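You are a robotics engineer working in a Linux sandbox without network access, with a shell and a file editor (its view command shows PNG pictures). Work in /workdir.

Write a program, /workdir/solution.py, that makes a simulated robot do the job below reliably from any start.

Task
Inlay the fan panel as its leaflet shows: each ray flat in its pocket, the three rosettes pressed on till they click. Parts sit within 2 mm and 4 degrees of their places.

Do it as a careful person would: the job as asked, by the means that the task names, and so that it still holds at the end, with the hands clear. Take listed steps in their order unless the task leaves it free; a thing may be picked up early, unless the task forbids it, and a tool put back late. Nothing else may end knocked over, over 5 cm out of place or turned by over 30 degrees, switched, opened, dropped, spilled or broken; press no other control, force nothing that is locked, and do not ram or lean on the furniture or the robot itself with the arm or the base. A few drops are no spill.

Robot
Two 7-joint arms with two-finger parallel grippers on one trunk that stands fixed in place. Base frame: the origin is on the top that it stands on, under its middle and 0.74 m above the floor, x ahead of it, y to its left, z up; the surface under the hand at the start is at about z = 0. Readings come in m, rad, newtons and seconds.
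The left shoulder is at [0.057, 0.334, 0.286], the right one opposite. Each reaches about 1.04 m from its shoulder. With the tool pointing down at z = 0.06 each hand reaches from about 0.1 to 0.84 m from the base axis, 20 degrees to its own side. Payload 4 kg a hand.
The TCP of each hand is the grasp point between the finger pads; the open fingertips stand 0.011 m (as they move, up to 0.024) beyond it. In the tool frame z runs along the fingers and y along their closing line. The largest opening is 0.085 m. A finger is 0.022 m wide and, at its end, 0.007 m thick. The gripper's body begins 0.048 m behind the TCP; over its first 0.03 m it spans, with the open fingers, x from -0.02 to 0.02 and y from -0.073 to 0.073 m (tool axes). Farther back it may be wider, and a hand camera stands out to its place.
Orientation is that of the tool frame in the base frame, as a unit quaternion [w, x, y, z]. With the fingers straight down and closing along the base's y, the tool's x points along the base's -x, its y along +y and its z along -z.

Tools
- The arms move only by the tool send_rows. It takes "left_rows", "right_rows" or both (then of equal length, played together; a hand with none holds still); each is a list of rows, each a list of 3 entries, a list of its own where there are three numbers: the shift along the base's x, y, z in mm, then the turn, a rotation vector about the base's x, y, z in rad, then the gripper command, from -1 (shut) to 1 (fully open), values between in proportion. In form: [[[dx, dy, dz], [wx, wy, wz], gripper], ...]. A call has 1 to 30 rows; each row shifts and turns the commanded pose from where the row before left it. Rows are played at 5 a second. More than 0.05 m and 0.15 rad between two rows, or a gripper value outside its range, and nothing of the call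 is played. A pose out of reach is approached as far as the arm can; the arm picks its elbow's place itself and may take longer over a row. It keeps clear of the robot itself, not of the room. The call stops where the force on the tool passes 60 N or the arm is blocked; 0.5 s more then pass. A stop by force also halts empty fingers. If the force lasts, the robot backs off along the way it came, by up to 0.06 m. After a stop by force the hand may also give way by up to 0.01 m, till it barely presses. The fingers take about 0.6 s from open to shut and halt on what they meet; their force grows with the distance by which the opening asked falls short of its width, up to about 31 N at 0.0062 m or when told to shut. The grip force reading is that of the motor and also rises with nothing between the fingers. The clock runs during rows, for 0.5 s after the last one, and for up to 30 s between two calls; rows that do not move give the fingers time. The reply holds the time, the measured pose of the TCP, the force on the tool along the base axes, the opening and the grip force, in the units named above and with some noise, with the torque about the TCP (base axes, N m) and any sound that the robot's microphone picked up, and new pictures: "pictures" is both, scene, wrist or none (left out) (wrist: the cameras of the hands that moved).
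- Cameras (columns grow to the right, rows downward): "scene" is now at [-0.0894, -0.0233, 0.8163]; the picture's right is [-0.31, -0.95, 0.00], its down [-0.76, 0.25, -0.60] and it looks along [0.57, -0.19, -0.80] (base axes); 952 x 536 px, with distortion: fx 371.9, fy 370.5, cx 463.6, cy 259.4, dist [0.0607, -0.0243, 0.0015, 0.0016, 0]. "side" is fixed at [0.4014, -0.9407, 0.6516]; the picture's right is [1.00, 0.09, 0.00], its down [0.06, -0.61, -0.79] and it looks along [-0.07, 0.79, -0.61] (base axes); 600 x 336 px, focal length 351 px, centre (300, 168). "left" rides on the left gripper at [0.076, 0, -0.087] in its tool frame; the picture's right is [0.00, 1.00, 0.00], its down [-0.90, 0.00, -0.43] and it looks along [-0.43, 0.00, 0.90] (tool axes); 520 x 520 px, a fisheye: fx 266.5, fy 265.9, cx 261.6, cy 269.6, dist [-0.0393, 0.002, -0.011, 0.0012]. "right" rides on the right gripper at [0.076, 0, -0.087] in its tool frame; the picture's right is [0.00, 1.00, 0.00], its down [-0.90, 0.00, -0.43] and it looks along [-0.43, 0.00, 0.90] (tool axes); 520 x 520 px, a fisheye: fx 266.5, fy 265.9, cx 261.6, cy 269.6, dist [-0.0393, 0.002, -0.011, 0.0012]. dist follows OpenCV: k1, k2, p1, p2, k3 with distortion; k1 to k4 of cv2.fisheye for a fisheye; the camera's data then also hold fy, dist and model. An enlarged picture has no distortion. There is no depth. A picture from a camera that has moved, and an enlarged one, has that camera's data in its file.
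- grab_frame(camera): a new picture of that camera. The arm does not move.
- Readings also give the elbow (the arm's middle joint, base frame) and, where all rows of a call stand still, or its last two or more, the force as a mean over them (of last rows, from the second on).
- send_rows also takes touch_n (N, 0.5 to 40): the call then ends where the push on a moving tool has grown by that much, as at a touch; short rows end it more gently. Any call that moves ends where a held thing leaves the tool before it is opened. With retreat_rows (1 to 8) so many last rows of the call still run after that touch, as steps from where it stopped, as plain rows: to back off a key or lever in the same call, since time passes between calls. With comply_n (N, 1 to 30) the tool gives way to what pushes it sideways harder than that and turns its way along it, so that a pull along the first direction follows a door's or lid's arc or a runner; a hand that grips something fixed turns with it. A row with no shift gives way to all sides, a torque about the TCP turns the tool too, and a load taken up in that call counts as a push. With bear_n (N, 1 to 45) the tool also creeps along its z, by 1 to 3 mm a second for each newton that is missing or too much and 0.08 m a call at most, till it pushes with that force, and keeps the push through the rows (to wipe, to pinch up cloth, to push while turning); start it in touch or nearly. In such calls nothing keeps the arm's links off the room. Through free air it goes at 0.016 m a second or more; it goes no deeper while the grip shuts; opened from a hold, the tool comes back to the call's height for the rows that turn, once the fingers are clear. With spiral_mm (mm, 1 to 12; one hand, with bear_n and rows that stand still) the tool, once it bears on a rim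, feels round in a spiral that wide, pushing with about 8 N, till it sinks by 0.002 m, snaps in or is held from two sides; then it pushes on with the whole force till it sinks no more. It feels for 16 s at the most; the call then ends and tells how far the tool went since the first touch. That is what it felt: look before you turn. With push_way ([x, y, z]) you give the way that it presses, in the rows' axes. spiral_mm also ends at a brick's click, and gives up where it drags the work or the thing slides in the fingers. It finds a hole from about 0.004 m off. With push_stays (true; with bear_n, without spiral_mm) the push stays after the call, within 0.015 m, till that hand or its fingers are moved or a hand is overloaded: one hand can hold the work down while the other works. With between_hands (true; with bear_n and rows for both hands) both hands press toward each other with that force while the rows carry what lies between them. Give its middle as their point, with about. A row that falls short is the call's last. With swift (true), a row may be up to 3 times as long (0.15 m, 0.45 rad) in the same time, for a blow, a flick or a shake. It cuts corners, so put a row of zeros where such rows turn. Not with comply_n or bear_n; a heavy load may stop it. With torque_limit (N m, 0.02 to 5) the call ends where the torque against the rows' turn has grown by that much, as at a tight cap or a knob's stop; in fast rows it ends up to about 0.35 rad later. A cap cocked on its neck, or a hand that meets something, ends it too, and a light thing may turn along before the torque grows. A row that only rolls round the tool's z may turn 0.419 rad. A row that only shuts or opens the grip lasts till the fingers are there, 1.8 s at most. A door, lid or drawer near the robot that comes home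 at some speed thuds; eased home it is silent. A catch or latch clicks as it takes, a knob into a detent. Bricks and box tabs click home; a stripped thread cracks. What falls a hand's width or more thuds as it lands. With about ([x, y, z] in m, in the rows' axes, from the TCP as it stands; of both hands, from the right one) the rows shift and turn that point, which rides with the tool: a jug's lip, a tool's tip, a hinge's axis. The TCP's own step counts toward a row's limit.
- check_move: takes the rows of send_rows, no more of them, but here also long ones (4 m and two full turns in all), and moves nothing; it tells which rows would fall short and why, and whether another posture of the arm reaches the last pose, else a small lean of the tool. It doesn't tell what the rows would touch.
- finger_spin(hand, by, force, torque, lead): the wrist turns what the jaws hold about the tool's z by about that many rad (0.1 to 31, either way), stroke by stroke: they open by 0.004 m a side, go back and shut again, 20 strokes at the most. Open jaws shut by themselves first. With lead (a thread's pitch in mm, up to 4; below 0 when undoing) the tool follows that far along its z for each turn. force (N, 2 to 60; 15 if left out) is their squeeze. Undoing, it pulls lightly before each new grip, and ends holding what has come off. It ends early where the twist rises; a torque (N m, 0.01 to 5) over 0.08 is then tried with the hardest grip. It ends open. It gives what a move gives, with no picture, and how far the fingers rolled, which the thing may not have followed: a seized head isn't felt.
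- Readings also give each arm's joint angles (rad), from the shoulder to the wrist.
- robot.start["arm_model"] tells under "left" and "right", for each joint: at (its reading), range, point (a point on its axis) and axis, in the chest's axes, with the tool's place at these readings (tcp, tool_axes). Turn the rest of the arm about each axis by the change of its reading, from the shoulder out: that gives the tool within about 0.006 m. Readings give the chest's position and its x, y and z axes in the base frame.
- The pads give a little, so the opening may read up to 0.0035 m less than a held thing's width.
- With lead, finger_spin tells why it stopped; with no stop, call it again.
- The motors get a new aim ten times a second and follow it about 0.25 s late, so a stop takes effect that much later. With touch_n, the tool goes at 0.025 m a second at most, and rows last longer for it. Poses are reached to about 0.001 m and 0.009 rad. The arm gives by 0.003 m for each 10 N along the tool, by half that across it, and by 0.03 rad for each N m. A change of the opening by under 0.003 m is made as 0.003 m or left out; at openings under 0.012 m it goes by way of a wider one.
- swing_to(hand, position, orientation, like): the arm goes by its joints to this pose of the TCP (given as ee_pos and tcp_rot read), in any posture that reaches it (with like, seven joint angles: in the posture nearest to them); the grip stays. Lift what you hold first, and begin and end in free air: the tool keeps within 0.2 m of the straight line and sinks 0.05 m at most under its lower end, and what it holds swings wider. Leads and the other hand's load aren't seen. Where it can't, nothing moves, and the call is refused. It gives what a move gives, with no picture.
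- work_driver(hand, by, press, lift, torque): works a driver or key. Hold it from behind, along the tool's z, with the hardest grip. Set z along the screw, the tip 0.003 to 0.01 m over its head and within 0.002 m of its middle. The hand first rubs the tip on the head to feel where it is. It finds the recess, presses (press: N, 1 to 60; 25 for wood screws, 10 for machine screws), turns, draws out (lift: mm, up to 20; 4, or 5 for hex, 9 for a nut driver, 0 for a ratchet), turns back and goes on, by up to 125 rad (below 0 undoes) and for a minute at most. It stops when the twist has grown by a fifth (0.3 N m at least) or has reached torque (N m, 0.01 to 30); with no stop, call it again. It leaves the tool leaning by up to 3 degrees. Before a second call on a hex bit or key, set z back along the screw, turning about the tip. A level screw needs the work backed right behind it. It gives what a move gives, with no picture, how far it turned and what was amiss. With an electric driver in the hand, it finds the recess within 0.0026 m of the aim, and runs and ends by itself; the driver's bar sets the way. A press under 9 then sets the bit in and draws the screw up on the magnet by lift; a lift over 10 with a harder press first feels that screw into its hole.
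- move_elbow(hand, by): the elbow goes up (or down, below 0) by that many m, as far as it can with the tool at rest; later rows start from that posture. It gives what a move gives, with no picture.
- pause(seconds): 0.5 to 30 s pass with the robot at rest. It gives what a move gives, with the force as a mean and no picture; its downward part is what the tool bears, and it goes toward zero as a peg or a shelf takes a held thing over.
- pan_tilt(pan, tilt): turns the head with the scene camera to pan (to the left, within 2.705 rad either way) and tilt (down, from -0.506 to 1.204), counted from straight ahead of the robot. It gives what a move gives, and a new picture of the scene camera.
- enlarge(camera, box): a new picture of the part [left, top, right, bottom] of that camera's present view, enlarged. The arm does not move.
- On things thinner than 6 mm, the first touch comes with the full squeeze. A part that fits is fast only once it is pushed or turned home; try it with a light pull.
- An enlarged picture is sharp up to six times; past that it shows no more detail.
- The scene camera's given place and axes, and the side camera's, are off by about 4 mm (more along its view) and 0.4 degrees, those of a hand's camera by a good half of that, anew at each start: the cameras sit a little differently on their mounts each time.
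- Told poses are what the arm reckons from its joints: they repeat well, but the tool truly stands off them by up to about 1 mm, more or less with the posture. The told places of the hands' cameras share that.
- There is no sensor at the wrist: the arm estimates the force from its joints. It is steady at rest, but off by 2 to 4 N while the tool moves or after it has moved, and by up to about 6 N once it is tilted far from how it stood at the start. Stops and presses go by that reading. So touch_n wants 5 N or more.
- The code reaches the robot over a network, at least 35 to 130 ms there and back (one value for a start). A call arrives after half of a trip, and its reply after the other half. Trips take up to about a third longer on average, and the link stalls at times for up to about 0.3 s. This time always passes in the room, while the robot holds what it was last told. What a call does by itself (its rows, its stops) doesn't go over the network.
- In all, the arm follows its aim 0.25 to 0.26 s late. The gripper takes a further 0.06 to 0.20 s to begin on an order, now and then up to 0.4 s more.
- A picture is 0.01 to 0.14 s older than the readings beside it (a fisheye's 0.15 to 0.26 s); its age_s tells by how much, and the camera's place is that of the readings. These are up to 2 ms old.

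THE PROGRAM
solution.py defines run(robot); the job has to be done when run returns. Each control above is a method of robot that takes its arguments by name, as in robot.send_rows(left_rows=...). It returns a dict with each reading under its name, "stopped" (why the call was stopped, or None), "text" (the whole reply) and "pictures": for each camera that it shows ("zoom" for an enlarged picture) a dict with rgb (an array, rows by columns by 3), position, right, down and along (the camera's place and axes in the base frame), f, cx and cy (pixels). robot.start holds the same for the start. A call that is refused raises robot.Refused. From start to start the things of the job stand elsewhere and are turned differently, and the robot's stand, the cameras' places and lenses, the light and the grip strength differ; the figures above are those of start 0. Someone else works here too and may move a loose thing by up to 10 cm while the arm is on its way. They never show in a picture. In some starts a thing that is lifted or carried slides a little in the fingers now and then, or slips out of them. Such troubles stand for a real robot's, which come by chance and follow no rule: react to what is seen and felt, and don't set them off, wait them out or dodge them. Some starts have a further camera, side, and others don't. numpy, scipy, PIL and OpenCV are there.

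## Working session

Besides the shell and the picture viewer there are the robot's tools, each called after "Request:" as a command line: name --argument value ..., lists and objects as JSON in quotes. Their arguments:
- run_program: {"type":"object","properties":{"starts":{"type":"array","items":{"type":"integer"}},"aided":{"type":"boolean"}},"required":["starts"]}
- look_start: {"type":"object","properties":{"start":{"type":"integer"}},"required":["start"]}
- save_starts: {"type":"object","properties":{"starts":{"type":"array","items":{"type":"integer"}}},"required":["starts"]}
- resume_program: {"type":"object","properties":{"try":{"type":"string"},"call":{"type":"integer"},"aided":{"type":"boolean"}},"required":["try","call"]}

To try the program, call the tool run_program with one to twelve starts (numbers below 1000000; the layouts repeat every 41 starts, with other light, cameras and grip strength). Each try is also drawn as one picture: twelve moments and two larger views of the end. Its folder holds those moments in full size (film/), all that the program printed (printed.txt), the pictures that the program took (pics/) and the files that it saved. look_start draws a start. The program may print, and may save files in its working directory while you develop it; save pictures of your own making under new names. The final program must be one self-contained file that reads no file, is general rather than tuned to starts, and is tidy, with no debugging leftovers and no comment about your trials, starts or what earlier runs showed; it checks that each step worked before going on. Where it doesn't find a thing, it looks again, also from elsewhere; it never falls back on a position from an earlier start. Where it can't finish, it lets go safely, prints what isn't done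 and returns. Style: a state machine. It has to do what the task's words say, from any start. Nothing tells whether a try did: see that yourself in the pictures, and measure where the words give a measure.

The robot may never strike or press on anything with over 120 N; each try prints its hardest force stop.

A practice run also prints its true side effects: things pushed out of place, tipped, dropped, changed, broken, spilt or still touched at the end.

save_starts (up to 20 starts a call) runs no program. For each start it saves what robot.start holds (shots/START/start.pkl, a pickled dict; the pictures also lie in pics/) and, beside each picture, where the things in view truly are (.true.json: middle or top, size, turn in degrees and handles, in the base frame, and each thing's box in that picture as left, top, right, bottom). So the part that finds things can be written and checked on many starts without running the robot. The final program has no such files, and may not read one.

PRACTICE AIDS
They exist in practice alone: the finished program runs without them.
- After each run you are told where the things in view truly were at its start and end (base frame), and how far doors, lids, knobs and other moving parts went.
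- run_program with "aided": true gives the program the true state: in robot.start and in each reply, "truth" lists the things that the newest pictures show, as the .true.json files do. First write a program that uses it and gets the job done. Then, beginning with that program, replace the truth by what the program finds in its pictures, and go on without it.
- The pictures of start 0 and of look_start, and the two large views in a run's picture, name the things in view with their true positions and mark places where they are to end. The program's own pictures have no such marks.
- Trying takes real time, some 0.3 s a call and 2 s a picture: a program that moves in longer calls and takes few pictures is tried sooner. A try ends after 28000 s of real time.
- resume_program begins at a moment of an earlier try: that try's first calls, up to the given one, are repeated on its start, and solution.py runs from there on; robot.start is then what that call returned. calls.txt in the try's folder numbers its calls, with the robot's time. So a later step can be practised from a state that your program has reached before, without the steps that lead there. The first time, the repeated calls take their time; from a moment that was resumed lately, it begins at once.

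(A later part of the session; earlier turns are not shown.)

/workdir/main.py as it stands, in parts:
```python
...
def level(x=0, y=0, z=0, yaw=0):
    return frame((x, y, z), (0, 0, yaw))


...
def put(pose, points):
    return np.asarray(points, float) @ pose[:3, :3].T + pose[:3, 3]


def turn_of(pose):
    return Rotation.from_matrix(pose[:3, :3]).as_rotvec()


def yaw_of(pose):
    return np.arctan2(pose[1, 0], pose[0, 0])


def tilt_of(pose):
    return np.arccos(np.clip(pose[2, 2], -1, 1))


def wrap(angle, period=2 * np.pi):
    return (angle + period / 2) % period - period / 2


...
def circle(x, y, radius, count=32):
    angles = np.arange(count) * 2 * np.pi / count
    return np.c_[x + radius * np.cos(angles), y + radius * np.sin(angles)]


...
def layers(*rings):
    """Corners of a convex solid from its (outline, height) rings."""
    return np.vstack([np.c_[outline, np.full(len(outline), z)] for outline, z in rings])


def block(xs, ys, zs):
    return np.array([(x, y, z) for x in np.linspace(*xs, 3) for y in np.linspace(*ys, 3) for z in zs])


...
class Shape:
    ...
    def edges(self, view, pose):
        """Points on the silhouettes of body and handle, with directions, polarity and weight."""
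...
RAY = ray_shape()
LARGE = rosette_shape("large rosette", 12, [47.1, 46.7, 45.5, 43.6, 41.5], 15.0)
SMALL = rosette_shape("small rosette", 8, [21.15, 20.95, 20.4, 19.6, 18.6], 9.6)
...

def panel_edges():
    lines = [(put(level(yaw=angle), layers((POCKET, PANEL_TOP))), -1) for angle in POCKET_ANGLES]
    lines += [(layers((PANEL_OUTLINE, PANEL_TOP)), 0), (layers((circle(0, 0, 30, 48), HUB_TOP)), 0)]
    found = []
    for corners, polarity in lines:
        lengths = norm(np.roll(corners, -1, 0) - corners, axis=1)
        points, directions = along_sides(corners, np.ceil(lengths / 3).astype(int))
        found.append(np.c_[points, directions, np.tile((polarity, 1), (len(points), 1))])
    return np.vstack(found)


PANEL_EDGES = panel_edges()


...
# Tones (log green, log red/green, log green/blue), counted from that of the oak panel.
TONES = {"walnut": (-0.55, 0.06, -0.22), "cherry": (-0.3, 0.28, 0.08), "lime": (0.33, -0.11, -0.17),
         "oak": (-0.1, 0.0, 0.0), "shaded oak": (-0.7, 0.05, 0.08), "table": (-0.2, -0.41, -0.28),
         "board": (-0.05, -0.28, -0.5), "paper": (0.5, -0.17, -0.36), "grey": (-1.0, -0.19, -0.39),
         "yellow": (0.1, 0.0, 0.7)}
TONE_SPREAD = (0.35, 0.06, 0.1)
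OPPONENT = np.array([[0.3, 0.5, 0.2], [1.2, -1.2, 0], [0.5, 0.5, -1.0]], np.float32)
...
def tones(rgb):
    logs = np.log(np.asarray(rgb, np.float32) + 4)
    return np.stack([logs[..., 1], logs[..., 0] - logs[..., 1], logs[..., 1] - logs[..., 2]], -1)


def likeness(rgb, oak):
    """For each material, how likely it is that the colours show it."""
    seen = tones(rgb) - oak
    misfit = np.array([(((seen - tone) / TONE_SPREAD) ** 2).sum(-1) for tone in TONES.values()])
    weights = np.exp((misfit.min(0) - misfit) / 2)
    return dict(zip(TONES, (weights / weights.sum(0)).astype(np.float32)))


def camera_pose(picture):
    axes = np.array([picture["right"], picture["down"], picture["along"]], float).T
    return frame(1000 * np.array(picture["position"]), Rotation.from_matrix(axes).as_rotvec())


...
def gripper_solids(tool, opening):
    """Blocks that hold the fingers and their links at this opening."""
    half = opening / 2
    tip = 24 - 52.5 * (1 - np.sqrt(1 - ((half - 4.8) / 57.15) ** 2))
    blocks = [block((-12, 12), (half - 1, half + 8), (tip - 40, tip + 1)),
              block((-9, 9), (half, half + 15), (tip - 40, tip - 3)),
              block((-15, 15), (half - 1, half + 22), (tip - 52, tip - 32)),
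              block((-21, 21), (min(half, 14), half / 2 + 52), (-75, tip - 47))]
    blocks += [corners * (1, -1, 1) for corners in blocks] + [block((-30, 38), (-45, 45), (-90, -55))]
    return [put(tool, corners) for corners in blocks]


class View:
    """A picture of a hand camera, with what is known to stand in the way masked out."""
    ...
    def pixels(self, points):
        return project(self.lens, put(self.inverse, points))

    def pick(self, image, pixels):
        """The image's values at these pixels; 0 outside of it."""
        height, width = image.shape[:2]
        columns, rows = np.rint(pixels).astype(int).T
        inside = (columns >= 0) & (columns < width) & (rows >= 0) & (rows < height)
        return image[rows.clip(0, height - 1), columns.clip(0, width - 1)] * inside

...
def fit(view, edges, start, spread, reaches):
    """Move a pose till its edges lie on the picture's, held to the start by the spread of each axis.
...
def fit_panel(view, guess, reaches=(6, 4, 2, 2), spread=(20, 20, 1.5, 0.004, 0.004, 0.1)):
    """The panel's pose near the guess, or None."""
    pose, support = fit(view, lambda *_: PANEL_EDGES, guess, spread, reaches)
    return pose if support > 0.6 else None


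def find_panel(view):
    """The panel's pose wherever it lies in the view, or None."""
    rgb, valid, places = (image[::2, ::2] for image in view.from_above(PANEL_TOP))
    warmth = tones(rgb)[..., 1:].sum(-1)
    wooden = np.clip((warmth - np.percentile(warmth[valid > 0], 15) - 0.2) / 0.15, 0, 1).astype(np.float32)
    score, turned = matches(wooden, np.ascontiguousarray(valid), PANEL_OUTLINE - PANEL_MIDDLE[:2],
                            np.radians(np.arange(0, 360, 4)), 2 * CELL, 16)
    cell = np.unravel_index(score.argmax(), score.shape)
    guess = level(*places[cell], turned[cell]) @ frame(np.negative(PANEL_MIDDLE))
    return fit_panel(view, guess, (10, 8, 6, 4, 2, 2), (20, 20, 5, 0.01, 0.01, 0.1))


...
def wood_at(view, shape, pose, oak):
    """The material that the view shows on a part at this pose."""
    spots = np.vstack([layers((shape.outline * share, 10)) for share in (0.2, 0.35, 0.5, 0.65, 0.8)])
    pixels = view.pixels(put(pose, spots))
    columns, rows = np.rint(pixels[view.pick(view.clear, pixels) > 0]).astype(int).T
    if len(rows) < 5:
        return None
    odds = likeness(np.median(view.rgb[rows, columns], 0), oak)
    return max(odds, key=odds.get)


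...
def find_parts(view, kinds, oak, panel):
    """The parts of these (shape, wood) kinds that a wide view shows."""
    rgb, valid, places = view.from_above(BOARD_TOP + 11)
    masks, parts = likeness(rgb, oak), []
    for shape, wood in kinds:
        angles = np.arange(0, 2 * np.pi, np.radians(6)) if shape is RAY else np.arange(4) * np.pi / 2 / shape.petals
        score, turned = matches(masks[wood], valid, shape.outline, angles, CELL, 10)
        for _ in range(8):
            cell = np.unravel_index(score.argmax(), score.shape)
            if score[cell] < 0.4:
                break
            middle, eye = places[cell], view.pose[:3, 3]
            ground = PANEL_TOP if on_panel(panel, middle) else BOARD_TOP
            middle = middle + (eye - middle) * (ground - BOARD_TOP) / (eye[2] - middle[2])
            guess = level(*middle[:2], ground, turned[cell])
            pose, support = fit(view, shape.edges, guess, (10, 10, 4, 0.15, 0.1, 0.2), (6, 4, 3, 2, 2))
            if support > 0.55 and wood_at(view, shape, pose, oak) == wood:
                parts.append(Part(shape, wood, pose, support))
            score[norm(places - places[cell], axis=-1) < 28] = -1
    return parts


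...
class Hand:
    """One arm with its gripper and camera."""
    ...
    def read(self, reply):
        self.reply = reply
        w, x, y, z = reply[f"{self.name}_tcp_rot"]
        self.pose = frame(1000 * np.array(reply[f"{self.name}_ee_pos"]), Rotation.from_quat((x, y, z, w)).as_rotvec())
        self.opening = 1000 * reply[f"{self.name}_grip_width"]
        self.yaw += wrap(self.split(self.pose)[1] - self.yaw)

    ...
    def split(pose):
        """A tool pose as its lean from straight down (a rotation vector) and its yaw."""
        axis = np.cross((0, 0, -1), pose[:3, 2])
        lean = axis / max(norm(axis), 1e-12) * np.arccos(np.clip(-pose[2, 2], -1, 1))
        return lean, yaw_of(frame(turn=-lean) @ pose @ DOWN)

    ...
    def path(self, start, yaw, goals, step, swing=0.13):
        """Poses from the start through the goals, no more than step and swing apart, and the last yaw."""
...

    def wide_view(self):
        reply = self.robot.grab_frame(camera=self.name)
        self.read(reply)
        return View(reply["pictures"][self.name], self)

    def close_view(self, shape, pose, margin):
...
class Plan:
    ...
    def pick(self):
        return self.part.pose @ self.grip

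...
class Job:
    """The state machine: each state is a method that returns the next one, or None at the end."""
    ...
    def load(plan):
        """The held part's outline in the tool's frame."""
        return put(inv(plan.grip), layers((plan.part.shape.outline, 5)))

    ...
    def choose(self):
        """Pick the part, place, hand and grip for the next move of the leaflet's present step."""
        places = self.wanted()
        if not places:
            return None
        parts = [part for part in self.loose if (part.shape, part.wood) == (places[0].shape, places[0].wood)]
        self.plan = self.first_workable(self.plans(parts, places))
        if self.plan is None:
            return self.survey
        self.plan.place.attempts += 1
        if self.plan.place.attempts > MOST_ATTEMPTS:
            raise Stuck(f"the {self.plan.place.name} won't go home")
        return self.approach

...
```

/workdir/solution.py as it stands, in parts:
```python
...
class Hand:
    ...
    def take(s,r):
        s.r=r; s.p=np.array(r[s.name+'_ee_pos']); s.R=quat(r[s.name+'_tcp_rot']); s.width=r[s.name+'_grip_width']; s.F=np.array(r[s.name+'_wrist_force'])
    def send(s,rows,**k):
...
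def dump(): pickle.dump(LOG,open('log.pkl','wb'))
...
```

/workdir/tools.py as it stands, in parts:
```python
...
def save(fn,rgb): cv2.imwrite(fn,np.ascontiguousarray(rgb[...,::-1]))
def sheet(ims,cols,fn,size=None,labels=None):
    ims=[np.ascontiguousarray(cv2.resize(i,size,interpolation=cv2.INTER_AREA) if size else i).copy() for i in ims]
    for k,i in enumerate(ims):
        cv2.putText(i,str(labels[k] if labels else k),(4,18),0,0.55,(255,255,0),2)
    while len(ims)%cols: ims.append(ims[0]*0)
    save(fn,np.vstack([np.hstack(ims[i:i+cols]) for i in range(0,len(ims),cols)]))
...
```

```bash
cd /workdir; python3 - <<'E'
s=open('main.py').read()
s=s.replace('''TONES = {"walnut": (-0.55, 0.06, -0.22), "cherry": (-0.3, 0.28, 0.08), "lime": (0.33, -0.11, -0.17),''','''TONES = {"walnut": (-0.7, 0.04, -0.28), "cherry": (-0.35, 0.25, -0.03), "lime": (0.24, -0.12, -0.22),''')
s=s.replace('''def likeness(rgb, oak):
    """For each material, how likely it is that the colours show it."""
    seen = tones(rgb) - oak
    misfit = np.array([(((seen - tone) / TONE_SPREAD) ** 2).sum(-1) for tone in TONES.values()])
''','''def unlikeness(seen, material):
    return (((seen - TONES[material]) / TONE_SPREAD) ** 2).sum(-1)


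def likeness(rgb, oak):
    """For each material, how likely it is that the colours show it."""
    seen = tones(rgb) - oak
    misfit = np.array([unlikeness(seen, material) for material in TONES])
''')
s=s.replace('''    odds = likeness(np.median(view.rgb[rows, columns], 0), oak)
    return max(odds, key=odds.get)
''','''    seen = tones(np.median(view.rgb[rows, columns], 0)) - oak
    misfit, wood = min((unlikeness(seen, wood), wood) for wood in ("walnut", "cherry", "lime"))
    return wood if misfit < 12 else None
''')
s=s.replace('''"""The material that the view shows on a part at this pose."""''','''"""The wood that the view shows on a part at this pose, or None."""''')
s=s.replace('''    return fit_panel(view, guess, (10, 8, 6, 4, 2, 2), (20, 20, 5, 0.01, 0.01, 0.1))
''','''    spread = (20, 20, 5, 0.01, 0.01, 0.1)
    near, _ = fit(view, panel_edges, guess, spread, (10, 8, 6, 4))
    pose, support = max((fit(view, panel_edges, near @ level(yaw=np.radians(20 * pockets)), spread, (4, 2, 2))
                         for pockets in range(-4, 5)), key=lambda tried: tried[1])
    return pose if support > 0.7 else None
''')
s=s.replace('''def panel_edges():
    lines''','''def panel_lines():
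    lines''').replace('''PANEL_EDGES = panel_edges()
''','''PANEL_EDGES = panel_lines()


def panel_edges(view, pose):
    """Points on the rims of panel, hub and pockets, with directions, polarity and weight."""
    return PANEL_EDGES
''').replace("fit(view, lambda *_: PANEL_EDGES, guess","fit(view, panel_edges, guess")
s=s.replace('''              block((-21, 21), (min(half, 14), half / 2 + 52), (-75, tip - 47))]
    blocks += [corners * (1, -1, 1) for corners in blocks] + [block((-30, 38), (-45, 45), (-90, -55))]
''','''              block((-21, 21), (half / 2 + 5, half / 2 + 28), (-75, tip - 47)),
              block((-21, 21), (half / 2 + 28, half / 2 + 52), (-75, tip - 47)),
              block((-30, 38), (0, 45), (-90, -66))]
    blocks += [corners * (1, -1, 1) for corners in blocks]
''')
s=s.replace("if support > 0.55 and wood_at(view, shape, pose, oak) == wood:","if support > 0.7 and wood_at(view, shape, pose, oak) == wood:")
open('main.py','w').write(s)
E
cat > dev/t_mask.py <<'E'
import sys; sys.path.insert(0,'/workdir')
from tools import *
from main import *
class H: camera_error=np.eye(4)
ims=[]
def show(v):
    im=v.rgb.copy(); im[v.clear==0]=im[v.clear==0]//2+np.array([0,0,110],np.uint8); return im
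class R:
    def __init__(s,st): s.start=st
st=load(0); h=Hand(R(st),'left'); ims.append(show(View(st['pictures']['left'],h)))
L=pickle.load(open('runs/007_start0/log.pkl','rb'))
for k in (17,18,19,22,23,24):
    e=L[k]; h=H(); h.pose=np.eye(4); h.pose[:3,:3]=e['R']; h.pose[:3,3]=e['p']*1000; h.opening=e['width']*1000
    h.camera_error=np.eye(4)
    print(k,e['tag'],e['hand'],h.opening,h.pose[:3,3])
    ims.append(show(View(e['pic'],h)))
sheet(ims,4,'v.png',(390,390))
E
python3 dev/t_mask.py
```

```text
17 smallopen left 38.699999999999996 [381.3 357.8  42.7]
18 smallshut left 18.700000000000003 [381.3 357.9  42.7]
19 smalllift left 18.700000000000003 [381.8 357.3  72.5]
22 rayopen left 38.699999999999996 [414.6 257.5  40.7]
23 rayshut left 19.2 [415.2 256.8  44. ]
24 raylift left 19.2 [414.1 256.8  71. ]
```

View /workdir/v.png

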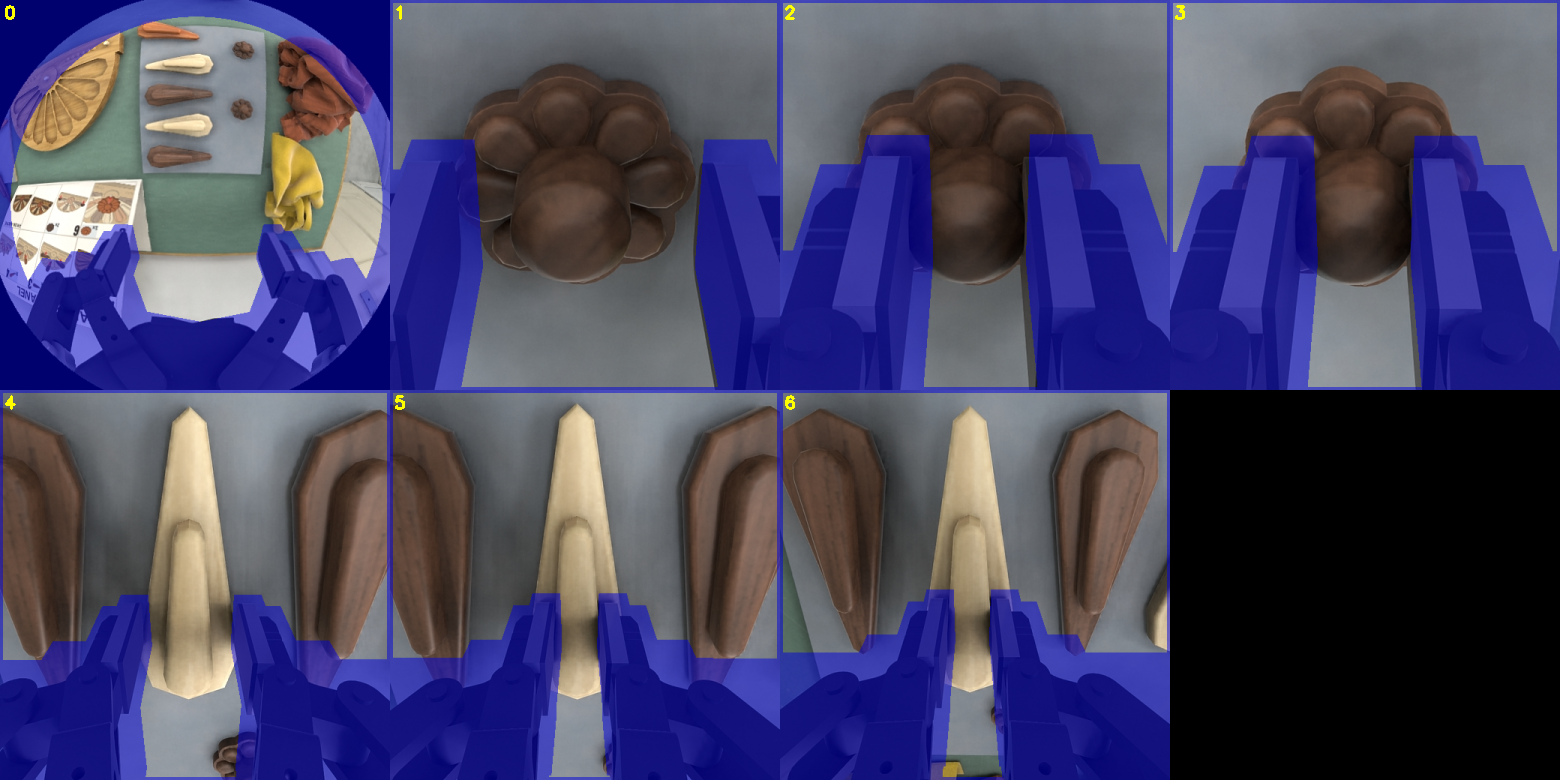

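```bash
cd /workdir; cat > dev/wrap.py <<'E'


# ---- development only
import pickle as _pk, time as _tm, traceback as _tb
_LOG=[]; _STATE=['']
def _draw(view,edges,pose,label):
    im=view.rgb.copy(); im[view.clear==0]=(im[view.clear==0]*0.8).astype(np.uint8)+np.array([0,0,40],np.uint8)
    if pose is not None:
        s=edges(view,pose); at=view.pixels(put(pose,s[:,:3])); ok=view.pick(view.clear,at)>0
        for u,v in at[ok]: cv2.circle(im,(int(u*8),int(v*8)),6,(0,255,0),-1,cv2.LINE_AA,3)
    cv2.putText(im,label,(5,20),0,0.6,(255,255,0),2)
    return im
def _note(kind,view,edges,guess,pose,support):
    n=len(_LOG); cv2.imwrite(f'fit_{n:03d}_{_STATE[0]}.jpg',_draw(view,edges,pose,f'{n} {_STATE[0]} {kind} {support:.2f}')[...,::-1],[1,88])
    lens={k:v for k,v in view.lens.items() if k!='rgb'}
    _LOG.append(dict(kind=kind,state=_STATE[0],png=cv2.imencode('.png',view.rgb)[1],clear=cv2.imencode('.png',view.clear)[1],lens=lens,cam=view.pose,guess=guess,pose=pose,support=support,hand=view._hand))
    return n
_vi=View.__init__
def _vinit(s,picture,hand):
    _vi(s,picture,hand); s._hand=dict(name=hand.name,pose=hand.pose.copy(),opening=hand.opening,error=hand.camera_error,oak=hand.oak,truth=hand.reply.get('truth'))
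View.__init__=_vinit
def _six(p): return np.r_[p[:3,3],np.degrees(turn_of(p))].round(1).tolist()
_fp=fit_part
def fit_part(view,shape,guess,spread,edges=None):
    pose,sup=_fp(view,shape,guess,spread,edges)
    n=_note(shape.name,view,edges or shape.edges,guess,pose,sup)
    print(f'    #{n} {shape.name} sup {sup:.2f} moved',_six(inv(guess)@pose),'at',pose[:3,3].round(1),'yaw %.1f tilt %.1f'%(np.degrees(yaw_of(pose)),np.degrees(tilt_of(pose))),'w %.1f'%view._hand['opening'])
    return pose,sup
_fl=fit_panel
def fit_panel(view,guess,*a,**k):
    pose=_fl(view,guess,*a,**k)
    sup=0 if pose is None else fit(view,panel_edges,pose,(1,1,1,.01,.01,.01),(2,))[1]
    n=_note('panel',view,panel_edges,guess,pose,sup)
    print(f'    #{n} panel sup {sup:.2f}',None if pose is None else _six(pose))
    return pose
_fps=find_parts
def find_parts(view,kinds,oak,*a):
    parts=_fps(view,kinds,oak,*a)
    n=_note('wide',view,lambda v,p:np.vstack([np.zeros((1,3))]+[put(q.pose,q.shape.edges(v,q.pose)[:,:3]) for q in parts]),None,np.eye(4),0)
    print(f'    #{n} parts',[(q.wood[0]+q.shape.name[0],*q.pose[:2,3].round().astype(int).tolist(),round(float(q.support),2)) for q in parts])
    return parts
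_wa=wood_at
def wood_at(view,shape,pose,oak):
    w=_wa(view,shape,pose,oak)
    if view.lens.get('model')!='fisheye':
        spots=np.vstack([layers((shape.outline*share,10)) for share in (0.2,0.35,0.5,0.65,0.8)]); px=view.pixels(put(pose,spots))
        c,r=np.rint(px[view.pick(view.clear,px)>0]).astype(int).T
        if len(c): print('      tone',w,(tones(np.median(view.rgb[r,c],0))-oak).round(2))
    return w
_cal=calibrate
def calibrate(s):
    e,p,m=_cal(s); print('    calib',np.r_[e[:3,3],np.degrees(turn_of(e))].round(2),_six(p),round(m,2)); return e,p,m
_send=Hand.send
def _snd(s,rows,**k):
    ok=_send(s,rows,**k); r=s.reply
    if not ok or k or r.get('sound') or 'short' in r['text']: print('    send',s.name[0],k,'->',r['stopped'],s.pose[:3,3].round(1),'F',np.round(r[s.name+'_wrist_force'],1),{a:b for a,b in r.items() if 'sound' in a or 'heard' in a})
    if 'short' in r['text']: print(r['text'][:300])
    return ok
Hand.send=_snd
def _wrap(name):
    f=getattr(Job,name)
    def g(s,*a,**k):
        _STATE[0]=name; p=s.plan
        print(f'[{max(h.reply["t"] for h in s.hands):.0f}] {name}',(f'{p.hand.name} {p.place.name} cost {p.cost:.0f} from {p.part.pose[:3,3].round()} lean {np.degrees(norm(Hand.split(p.pick)[0])):.0f}' if name=='approach' else f'leaflet {s.leaflet}' if name=='survey' else ''),flush=True)
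        return f(s,*a,**k)
    g.__name__=name; setattr(Job,name,g)
import inspect as _in
_src=None
for _n in list(Job.__dict__)[list(Job.__dict__).index('find_panel'):]:
    if callable(Job.__dict__[_n]) and not _n.startswith('_'): _wrap(_n)
def run(robot):
    try:
        job=Job(robot); job.run()
        print('PANEL',_six(job.panel))
    except Exception: _tb.print_exc(); print(_tb.format_exc())
    finally: _pk.dump(_LOG,open('log.pkl','wb'))
E
cat > mk.sh <<'E'
#!/bin/sh
cat main.py dev/wrap.py > solution.py; python3 -c "import solution"
E
chmod +x mk.sh; ./mk.sh; cat runs/007_start0/calls.txt | head -5; ls runs/007_start0 | head -20
```

```text
1 2.6 s send_rows
2 4.8 s send_rows
3 4.9 s enlarge
4 6.5 s send_rows
5 6.6 s enlarge
calls.txt
film
film.png
log.pkl
pics
printed.txt
solution.py
```

Request:
run_program --starts '[0]' --aided true

```text
start 0: the program ran to its end; ended at 0 s after 1 calls; force stops 0; side effects: none; picture: runs/008_start0/film.png
truly, at the start (base frame, m): fan panel middle [0.322, -0.054, 0.021], turned -87.0 degrees; walnut ray middle [0.355, 0.24, 0.021], turned -90.0 degrees; lime ray middle [0.245, -0.333, 0.021], turned 90.0 degrees; cherry ray middle [0.216, 0.217, 0.021], turned -108.0 degrees; lime ray middle [0.415, 0.24, 0.021], turned 90.0 degrees; walnut ray middle [0.528, -0.365, 0.018], turned -157.0 degrees; lime ray middle [0.408, -0.493, 0.021], turned 58.0 degrees; cherry ray middle [0.315, -0.333, 0.021], turned -90.0 degrees; lime ray middle [0.295, 0.24, 0.021], turned 90.0 degrees; walnut ray middle [0.475, 0.24, 0.021], turned -90.0 degrees; large rosette middle [0.201, -0.472, 0.02], turned 111.0 degrees; small rosette middle [0.255, 0.36, 0.02], turned -90.0 degrees; small rosette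 middle [0.381, 0.357, 0.02], turned 141.0 degrees; fan panel leaflet middle [0.62, -0.05, 0.133], turned -90.0 degrees; ray board middle [0.355, 0.285, 0.005], turned -90.0 degrees; duster middle [0.557, 0.492, 0.018], its own corners [[0.616, 0.549, 0.003], [0.659, 0.472, 0.007], [0.42, 0.44, 0.001], [0.588, 0.565, 0.009]], 31% lying open
truly, at the end (base frame, m): fan panel middle [0.322, -0.054, 0.021], turned -87.0 degrees; walnut ray middle [0.355, 0.24, 0.021], turned -90.0 degrees; lime ray middle [0.245, -0.333, 0.021], turned 90.0 degrees; cherry ray middle [0.216, 0.217, 0.021], turned -108.0 degrees; lime ray middle [0.415, 0.24, 0.021], turned 90.0 degrees; walnut ray middle [0.528, -0.365, 0.018], turned -157.0 degrees; lime ray middle [0.408, -0.493, 0.021], turned 58.0 degrees; cherry ray middle [0.315, -0.333, 0.021], turned -90.0 degrees; lime ray middle [0.295, 0.24, 0.021], turned 90.0 degrees; walnut ray middle [0.475, 0.24, 0.021], turned -90.0 degrees; large rosette middle [0.201, -0.472, 0.02], turned 111.0 degrees; small rosette middle [0.255, 0.36, 0.02], turned -90.0 degrees; small rosette middle [0.381, 0.357, 0.02], turned 141.0 degrees; fan panel leaflet middle [0.62, -0.05, 0.133], turned -90.0 degrees; ray board middle [0.355, 0.285, 0.005], turned -90.0 degrees; duster middle [0.557, 0.492, 0.018], its own corners [[0.616, 0.549, 0.003], [0.659, 0.472, 0.007], [0.42, 0.44, 0.001], [0.588, 0.565, 0.009]], 31% lying open
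[0] find_panel 
Traceback (most recent call last):
  File "solution.py", line 1178, in run
    job=Job(robot); job.run()
                    ~~~~~~~^^
  File "solution.py", line 718, in run
    state = state()
  File "solution.py", line 1170, in g
    return f(s,*a,**k)
  File "solution.py", line 894, in find_panel
    self.search_panel(self.hands)
    ~~~~~~~~~~~~~~~~~^^^^^^^^^^^^
  File "solution.py", line 785, in search_panel
    panel = find_panel(hand.wide_view())
                       ~~~~~~~~~~~~~~^^
  File "solution.py", line 633, in wide_view
    self.read(reply)
    ~~~~~~~~~^^^^^^^
  File "solution.py", line 548, in read
    w, x, y, z = reply[f"{self.name}_tcp_rot"]
                 ~~~~~^^^^^^^^^^^^^^^^^^^^^^^^
KeyError: 'right_tcp_rot'
Traceback (most recent call last):
  File "solution.py", line 1178, in run
    job=Job(robot); job.run()
                    ~~~~~~~^^
  File "solution.py", line 718, in run
    state = state()
  File "solution.py", line 1170, in g
    return f(s,*a,**k)
  File "solution.py", line 894, in find_panel
    self.search_panel(self.hands)
    ~~~~~~~~~~~~~~~~~^^^^^^^^^^^^
  File "solution.py", line 785, in search_panel
    panel = find_panel(hand.wide_view())
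                       ~~~~~~~~~~~~~~^^
  File "solution.py", line 633, in wide_view
    self.read(reply)
    ~~~~~~~~~^^^^^^^
  File "solution.py", line 548, in read
    w, x, y, z = reply[f"{self.name}_tcp_rot"]
                 ~~~~~^^^^^^^^^^^^^^^^^^^^^^^^
KeyError: 'right_tcp_rot'
```

```bash
cd /workdir; python3 - <<'E'
s=open('main.py').read()
s=s.replace('''    def wide_view(self):
        reply = self.robot.grab_frame(camera=self.name)
        self.read(reply)
        return View(reply["pictures"][self.name], self)
''','''    def view(self, picture):
        self.pose = camera_pose(picture) @ inv(self.mount)
        return View(picture, self)

    def wide_view(self):
        return self.view(self.robot.grab_frame(camera=self.name)["pictures"][self.name])
''')
s=s.replace('''        self.read(reply)
        return View(reply["pictures"]["zoom"], self)
''','''        return self.view(reply["pictures"]["zoom"])
''')
open('main.py','w').write(s)
w=open('dev/wrap.py').read()
w=w.replace("except Exception: _tb.print_exc(); print(_tb.format_exc())","except Exception: print(_tb.format_exc())")
# send the verbose log to a file, only the program's own prints to stdout
w=w.replace("_LOG=[]; _STATE=['']","""_LOG=[]; _STATE=['']
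import builtins as _b
def print(*a,**k):
    with open('dev.txt','a') as f: _b.print(*a,file=f)
    if str(a[0]).startswith(('Stopping','Not done','The fan','Traceback')): _b.print(*a)""")
open('dev/wrap.py','w').write(w)
E
./mk.sh
```

```text
(no output)
```

Request:
run_program --starts '[0]' --aided true

```text
start 0: the program ran to its end; ended at 189 s after 201 calls; force stops 0; side effects: none; picture: runs/009_start0/film.png
truly, at the start (base frame, m): fan panel middle [0.322, -0.054, 0.021], turned -87.0 degrees; walnut ray middle [0.355, 0.24, 0.021], turned -90.0 degrees; lime ray middle [0.245, -0.333, 0.021], turned 90.0 degrees; cherry ray middle [0.216, 0.217, 0.021], turned -108.0 degrees; lime ray middle [0.415, 0.24, 0.021], turned 90.0 degrees; walnut ray middle [0.528, -0.365, 0.018], turned -157.0 degrees; lime ray middle [0.408, -0.493, 0.021], turned 58.0 degrees; cherry ray middle [0.315, -0.333, 0.021], turned -90.0 degrees; lime ray middle [0.295, 0.24, 0.021], turned 90.0 degrees; walnut ray middle [0.475, 0.24, 0.021], turned -90.0 degrees; large rosette middle [0.201, -0.472, 0.02], turned 111.0 degrees; small rosette middle [0.255, 0.36, 0.02], turned -90.0 degrees; small rosette middle [0.381, 0.357, 0.02], turned 141.0 degrees; fan panel leaflet middle [0.62, -0.05, 0.133], turned -90.0 degrees; ray board middle [0.355, 0.285, 0.005], turned -90.0 degrees; duster middle [0.557, 0.492, 0.018], its own corners [[0.616, 0.549, 0.003], [0.659, 0.472, 0.007], [0.42, 0.44, 0.001], [0.588, 0.565, 0.009]], 31% lying open
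truly, at the end (base frame, m): fan panel middle [0.323, -0.054, 0.021], turned -87.0 degrees; walnut ray middle [0.355, 0.24, 0.021], turned -90.0 degrees; lime ray middle [0.245, -0.333, 0.021], turned 90.0 degrees; cherry ray middle [0.216, 0.217, 0.021], turned -108.0 degrees; lime ray middle [0.415, 0.24, 0.021], turned 90.0 degrees; walnut ray middle [0.284, -0.154, 0.032], turned -77.0 degrees; lime ray middle [0.408, -0.493, 0.021], turned 58.0 degrees; cherry ray middle [0.315, -0.333, 0.021], turned -90.0 degrees; lime ray middle [0.295, 0.24, 0.021], turned 90.0 degrees; walnut ray middle [0.475, 0.24, 0.021], turned -90.0 degrees; large rosette middle [0.201, -0.472, 0.02], turned 111.0 degrees; small rosette middle [0.255, 0.36, 0.02], turned -90.0 degrees; small rosette middle [0.381, 0.357, 0.02], turned 141.0 degrees; orange t-shirt middle [0.291, 0.527, 0.043], its own corners (two of the hem, then the upper outer ends) [[0.3, 0.433, 0.004], [0.274, 0.537, 0.002], [0.419, 0.447, 0.011], [0.225, 0.462, 0.001]], the middle of its top edge [0.324, 0.637, 0.004], 12% lying open; rosette board middle [0.355, -0.385, 0.005], turned -90.0 degrees; duster middle [0.557, 0.492, 0.018], its own corners [[0.616, 0.549, 0.003], [0.659, 0.472, 0.007], [0.42, 0.44, 0.001], [0.588, 0.565, 0.009]], 31% lying open
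Stopping: the walnut ray in pocket 1 won't go home
Not done: walnut ray in pocket 1, lime ray in pocket 2, cherry ray in pocket 3, lime ray in pocket 4, walnut ray in pocket 5, lime ray in pocket 6, cherry ray in pocket 7, lime ray in pocket 8, walnut ray in pocket 9, large rosette, right small rosette, left small rosette
```

```bash
cd /workdir; head -90 runs/009_start0/dev.txt; ls runs/009_start0 | head -60
```

```text
[0] find_panel 
[0] calibrate_cameras 
    #0 panel sup 0.99 [259.5, -56.7, 3.3, -0.3, 0.1, -87.1]
    #1 panel sup 0.99 [260.2, -55.7, 2.8, 0.0, -0.1, -87.1]
    #2 panel sup 0.98 [262.3, -55.4, 2.4, 0.3, -0.3, -87.0]
    calib [ 0.75 -1.07  2.81 -0.15  0.03  0.03] [261.0, -56.3, 0.0, 0.0, 0.0, -87.1] 0.61
    #3 panel sup 0.98 [261.4, -58.3, -1.3, -0.2, 0.0, -87.5]
    #4 panel sup 0.99 [261.2, -57.2, -0.9, -0.4, -0.1, -87.5]
    #5 panel sup 0.98 [261.1, -56.1, -1.7, -0.1, -0.5, -87.6]
    calib [ 1.4  -0.46 -1.6  -0.2   0.1  -0.59] [261.0, -57.8, 0.0, 0.0, 0.0, -86.9] 0.41
[26] survey leaflet [524.98 -52.62   0.  ]
    #6 parts [('wr', 355, 240, 0.93), ('wr', 475, 240, 0.98), ('lr', 418, 239, 0.77), ('lr', 296, 239, 0.98), ('cr', 216, 216, 0.99), ('ws', 381, 357, 0.94), ('ws', 254, 360, 0.96)]
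    #7 parts [('wr', 475, 239, 0.98), ('wr', 355, 239, 0.99), ('lr', 295, 239, 0.76), ('lr', 416, 239, 0.99), ('ws', 381, 357, 1.0), ('ws', 254, 359, 0.9)]
    #8 parts [('wr', 527, -363, 0.93), ('lr', 408, -493, 0.9), ('lr', 245, -332, 0.98), ('cr', 314, -332, 0.9), ('cl', 201, -472, 1.0)]
    #9 parts [('wr', 527, -364, 0.99), ('lr', 408, -494, 0.99), ('cr', 315, -332, 0.9)]
[51] choose 
[51] approach right walnut ray in pocket 1 cost 2 from [ 527. -364.    6.] lean 6
    #10 ray sup 0.13 moved [-3.8, 0.1, 8.3, -10.2, 5.2, -13.3] at [ 531.1 -362.9   14. ] yaw -170.5 tilt 10.9 w 37.7
[57] look_around 
    #11 parts [('wr', 597, -392, 0.96), ('lr', 408, -494, 0.88), ('cr', 315, -331, 0.97)]
[59] choose 
[59] approach right walnut ray in pocket 1 cost 1 from [ 597. -392.    3.] lean 7
    #12 ray sup 0.98 moved [1.1, 1.3, -3.1, -4.1, -5.7, -0.8] at [ 5.967e+02 -3.934e+02  2.000e-01] yaw -152.2 tilt 0.4 w 37.7
      tone walnut [-0.84  0.02 -0.31]
    #13 ray sup 0.98 moved [0.2, 0.2, 0.2, 0.2, 0.3, -0.0] at [ 5.966e+02 -3.937e+02  4.000e-01] yaw -152.2 tilt 0.4 w 37.7
      tone walnut [-0.59 -0.01 -0.32]
[64] grasp 
    send r {'touch_n': 8} -> None [ 580.5 -402.5   37. ] F [ 1.3 -0.7  0.8] {}
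    #14 ray sup 0.95 moved [0.3, 1.5, -0.4, 1.5, -0.1, 0.6] at [ 597.1 -394.     0.7] yaw -151.8 tilt 1.3 w 19.5
[68] carry 
    #15 ray sup 0.95 moved [-0.0, 0.1, 0.2, 0.3, 0.3, 0.1] at [ 282.8 -155.6   61.7] yaw -77.0 tilt 0.2 w 19.5
[74] align 
    #16 panel sup 0.99 [261.5, -56.4, -0.2, -0.0, -0.2, -87.2]
    #17 ray sup 1.00 moved [0.1, 0.0, -0.6, 0.2, -0.6, 0.1] at [ 283.5 -153.5   33.1] yaw -77.0 tilt 0.8 w 19.5
    #18 panel sup 0.96 [261.4, -56.2, -0.1, -0.1, -0.2, -87.2]
[75] lay_in 
    send r {'touch_n': 8} -> None [ 287.7 -171.2   57.4] F [ 4.8 -2.1  3.1] {}
[81] check 
    #19 panel sup 0.99 [261.4, -56.1, -0.4, -0.1, -0.2, -87.1]
    #20 ray sup 0.86 moved [-2.4, 0.3, 3.2, -0.3, 0.2, -0.0] at [ 283.3 -150.9   23. ] yaw -77.2 tilt 0.3 w 27.3
walnut ray in pocket 1: 2.4 mm aside, 3.2 mm up, 0.4 degrees off
[81] choose 
[81] approach right walnut ray in pocket 1 cost 0 from [ 283. -151.   23.] lean 0
    #21 ray sup 0.89 moved [-0.2, -0.1, 0.5, 0.0, 0.1, 0.0] at [ 283.2 -150.7   23.5] yaw -77.2 tilt 0.3 w 38.0
      tone walnut [-0.53  0.08 -0.29]
[83] grasp 
    send r {'touch_n': 8} -> None [ 286.6 -168.5   61. ] F [ 0.4 -1.9  1. ] {}
    #22 ray sup 0.87 moved [3.0, 2.3, -2.3, 8.7, 1.8, 0.0] at [ 284.6 -152.4   22.3] yaw -77.2 tilt 8.7 w 18.7
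[87] carry 
    #23 ray sup 0.83 moved [0.2, -0.8, -1.0, -7.8, -1.2, 0.2] at [ 283.2 -153.5   60.6] yaw -76.9 tilt 7.8 w 18.7
[89] align 
    #24 panel sup 0.99 [261.5, -56.1, -0.3, -0.1, -0.2, -87.2]
    #25 ray sup 0.95 moved [0.1, 0.1, -0.6, 0.3, -0.6, 0.0] at [ 281.8 -152.5   32.1] yaw -77.1 tilt 0.8 w 18.7
    #26 panel sup 0.97 [261.3, -56.1, -0.3, -0.1, -0.2, -87.2]
    #27 ray sup 0.93 moved [-0.3, -0.0, 0.7, -0.1, 0.6, -0.2] at [ 283.7 -152.9   33.9] yaw -77.3 tilt 0.2 w 18.7
    #28 panel sup 0.96 [261.4, -56.2, -0.1, -0.1, -0.2, -87.1]
[94] lay_in 
    send r {'touch_n': 8} -> None [ 286.8 -168.    61. ] F [ 2.1 -4.5  3.8] {}
[100] check 
    #29 panel sup 0.99 [261.8, -56.0, -0.1, -0.1, -0.2, -87.2]
    #30 ray sup 0.89 moved [-2.6, 0.1, 3.3, 0.1, 0.5, -0.0] at [ 283.4 -150.6   23.5] yaw -77.2 tilt 0.4 w 27.6
walnut ray in pocket 1: 2.6 mm aside, 3.3 mm up, 0.5 degrees off
[100] choose 
[100] approach right walnut ray in pocket 1 cost 0 from [ 283. -151.   24.] lean 0
    #31 ray sup 0.90 moved [0.1, -0.1, 0.1, 0.2, 0.1, 0.0] at [ 283.3 -150.7   23.6] yaw -77.2 tilt 0.5 w 37.7
      tone walnut [-0.43  0.06 -0.3 ]
[102] grasp 
    send r {'touch_n': 8} -> None [ 288.1 -168.5   60.2] F [ 1.  -1.1  1.5] {}
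    #32 ray sup 0.83 moved [2.2, 0.4, 1.9, -2.7, 5.7, -0.1] at [ 284.  -152.3   25.8] yaw -77.3 tilt 6.7 w 18.7
[106] carry 
    #33 ray sup 0.90 moved [-0.6, -0.4, -2.2, -1.3, -5.0, 0.1] at [ 283.5 -152.2   60.4] yaw -77.0 tilt 5.1 w 18.7
[108] align 
    #34 panel sup 0.99 [261.8, -56.2, -0.2, -0.1, -0.1, -87.0]
    #35 ray sup 0.90 moved [0.3, 0.2, -0.3, 0.5, -0.2, -0.0] at [ 283.9 -153.2   33.1] yaw -77.0 tilt 0.7 w 18.7
    #36 panel sup 0.97 [262.0, -55.9, -0.2, -0.0, -0.2, -87.0]
[111] lay_in 
    send r {'touch_n': 8} -> stopped in row 4 (right hand): the force on the tool changed by as much as was asked; the commanded pose now lies on the row's line, as far along as the tool got [ 285.9 -169.3   60.7] F [-0.7  0.   1.6] {}
[115] retry 
    #37 ray sup 0.88 moved [-0.3, -0.3, 2.2, -1.0, 4.9, 0.3] at [ 284.  -152.7   45.8] yaw -76.7 tilt 5.1 w 18.7
[115] align 
    #38 panel sup 1.00 [261.8, -56.3, -0.3, -0.1, -0.2, -87.0]
    #39 ray sup 0.88 moved [-0.1, 0.7, -2.6, 1.7, -3.2, -0.1] at [ 283.8 -153.2   30.8] yaw -77.3 tilt 4.1 w 18.7
    #40 panel sup 0.96 [262.0, -56.2, -0.2, -0.1, -0.1, -87.0]
    #41 ray sup 0.84 moved [0.0, 0.3, 0.3, 1.1, 0.5, -0.4] at [ 283.8 -152.8   32.9] yaw -77.1 tilt 1.2 w 18.7
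    #42 panel sup 0.96 [261.8, -56.1, -0.2, -0.1, -0.2, -87.0]
    #43 ray sup 0.91 moved [-0.1, 0.9, -1.6, 2.1, -2.0, 0.2] at [ 284.4 -153.2   32.2] yaw -77.0 tilt 2.8 w 18.7
    #44 panel sup 0.96 [262.0, -56.4, -0.0, -0.1, -0.2, -87.0]
    #45 ray sup 0.98 moved [1.5, -0.3, 0.3, -0.6, 2.0, 0.1] at [ 282.9 -154.3   33.7] yaw -76.8 tilt 1.7 w 18.7
    #46 panel sup 0.97 [261.8, -55.9, -0.3, -0.1, -0.2, -87.0]
    #47 ray sup 0.95 moved [-0.8, -0.9, 0.8, -2.6, 0.1, 0.0] at [ 284.1 -152.6   33.9] yaw -77.3 tilt 2.2 w 18.7
calls.txt
dev.txt
film
film.png
fit_000_calibrate_cameras.jpg
fit_001_calibrate_cameras.jpg
fit_002_calibrate_cameras.jpg
fit_003_calibrate_cameras.jpg
fit_004_calibrate_cameras.jpg
fit_005_calibrate_cameras.jpg
fit_006_survey.jpg
fit_007_survey.jpg
fit_008_survey.jpg
fit_009_survey.jpg
fit_010_approach.jpg
fit_011_look_around.jpg
fit_012_approach.jpg
fit_013_approach.jpg
fit_014_grasp.jpg
fit_015_carry.jpg
fit_016_align.jpg
fit_017_align.jpg
fit_018_align.jpg
fit_019_check.jpg
fit_020_check.jpg
fit_021_approach.jpg
fit_022_grasp.jpg
fit_023_carry.jpg
fit_024_align.jpg
fit_025_align.jpg
fit_026_align.jpg
fit_027_align.jpg
fit_028_align.jpg
fit_029_check.jpg
fit_030_check.jpg
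fit_031_approach.jpg
fit_032_grasp.jpg
fit_033_carry.jpg
fit_034_align.jpg
fit_035_align.jpg
fit_036_align.jpg
fit_037_retry.jpg
fit_038_align.jpg
fit_039_align.jpg
fit_040_align.jpg
fit_041_align.jpg
fit_042_align.jpg
fit_043_align.jpg
fit_044_align.jpg
fit_045_align.jpg
fit_046_align.jpg
fit_047_align.jpg
fit_048_align.jpg
fit_049_align.jpg
fit_050_carry.jpg
fit_051_align.jpg
fit_052_align.jpg
fit_053_align.jpg
fit_054_check.jpg
fit_055_check.jpg
```

```bash
cd /workdir; cat > dev/show.py <<'E'
import sys,glob; sys.path.insert(0,'/workdir')
from tools import *
run=glob.glob(f'runs/{int(sys.argv[1]):03d}_*')[0] if sys.argv[1].isdigit() else sys.argv[1]
ims=[cv2.imread(glob.glob(f'{run}/fit_{int(n):03d}_*')[0])[...,::-1] for n in sys.argv[2:]]
sheet(ims,min(3,len(ims)),'v.png',(520,520),['']*len(ims))
E
python3 dev/show.py 9 17 18 19 20 22 32
```

```text
(no output)
```

View /workdir/v.png

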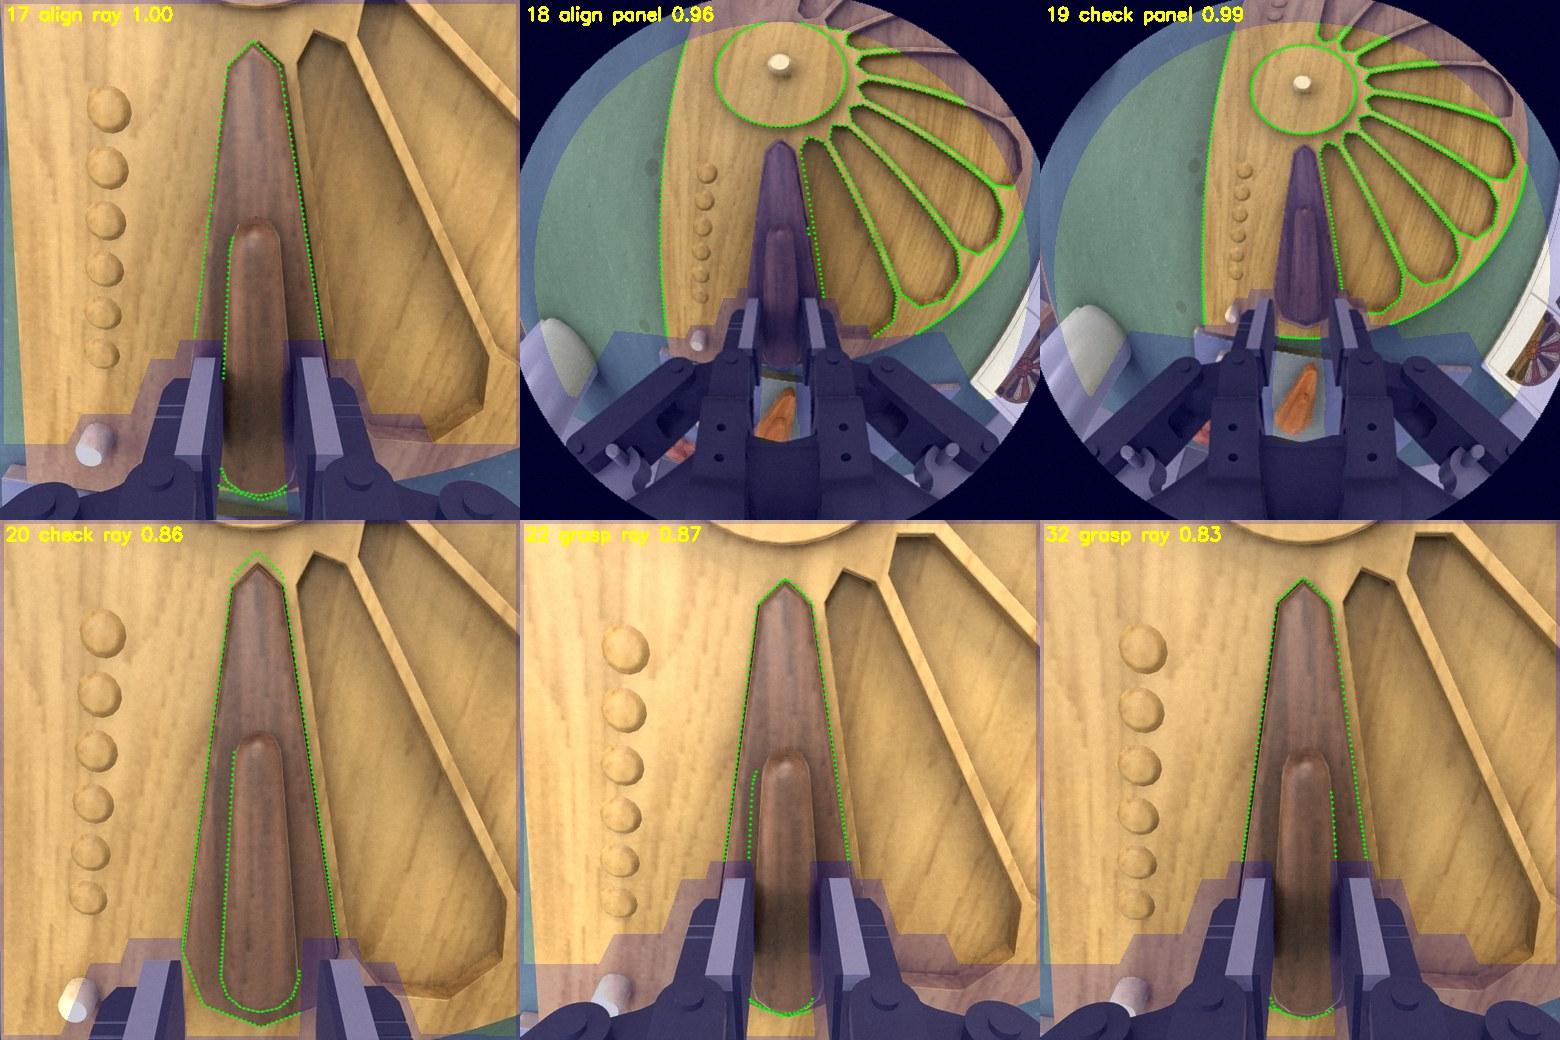

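```bash
cd /workdir; cat > dev/lg.py <<'E'
import sys,glob; sys.path.insert(0,'/workdir')
from tools import *
from main import *
import main as M
def log(n): return pickle.load(open(glob.glob(f'runs/{n:03d}_*')[0]+'/log.pkl','rb'))
def mkview(e):
    v=View.__new__(View); v.lens=dict(e['lens']); v.rgb=cv2.imdecode(e['png'],1); v.lens['rgb']=v.rgb
    v.clear=cv2.imdecode(e['clear'],0); v.pose=e['cam']; v.inverse=inv(v.pose); v.told=camera_pose(v.lens)
    v.colours=cv2.GaussianBlur(v.rgb.astype(np.float32) @ OPPONENT.T, (0, 0), 0.8)
    return v
def six(p): return np.r_[p[:3,3],np.degrees(turn_of(p))].round(1).tolist()
def draw(view,edges,pose,s=1):
    im=cv2.resize(view.rgb,None,fx=s,fy=s,interpolation=cv2.INTER_CUBIC)
    S=edges(view,pose); at=view.pixels(put(pose,S[:,:3])); ok=view.pick(view.clear,at)>0
    for (u,v),w in zip(((at+.5)*s-.5)[ok],S[ok,7]): cv2.circle(im,(int(u*8),int(v*8)),7,(0,255,0) if w>.5 else (0,160,255),-1,cv2.LINE_AA,3)
    return im
SH={s.name:s for s in (RAY,LARGE,SMALL)}
E
cat > dev/x.py <<'E'
from lg import *
L=log(9); e=L[20]; v=mkview(e); home=e['guess']
px=v.pixels(put(home,RAY.handle)); hull=cv2.convexHull(px.astype(np.float32),returnPoints=False)[:,0]
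print(RAY.handle[hull].round(1)); print((inv(home)@v.pose)[:3,3])
a=draw(v,RAY.edges,home,2); b=draw(mkview(L[10]),RAY.edges,L[10]['pose'],2)
save('v.png',np.hstack([a,b]))
E
python3 dev/x.py
```

```text
[[ 38.2  10.5  20.3]
 [ 43.4   9.1  20.3]
 [ 43.2   8.7  22. ]
 [ 46.9   5.   22. ]
 [ 48.3   0.   22. ]
 [ 46.9  -5.1  22. ]
 [ 43.2  -8.7  22. ]
 [ 38.2 -10.1  22. ]
 [ 38.2 -10.5  20.3]
 [-21.5  -5.5  20.3]
 [-24.3  -4.8  20.3]
 [-24.3  -4.8  12. ]
 [-26.3  -2.7  12. ]
 [-27.    0.   12. ]
 [-26.3   2.7  12. ]
 [-24.2   4.8  12. ]
 [-21.5   5.5  12. ]
 [ 38.2  10.5  12. ]]
[-57.62446464   4.18947104 166.86944193]
```

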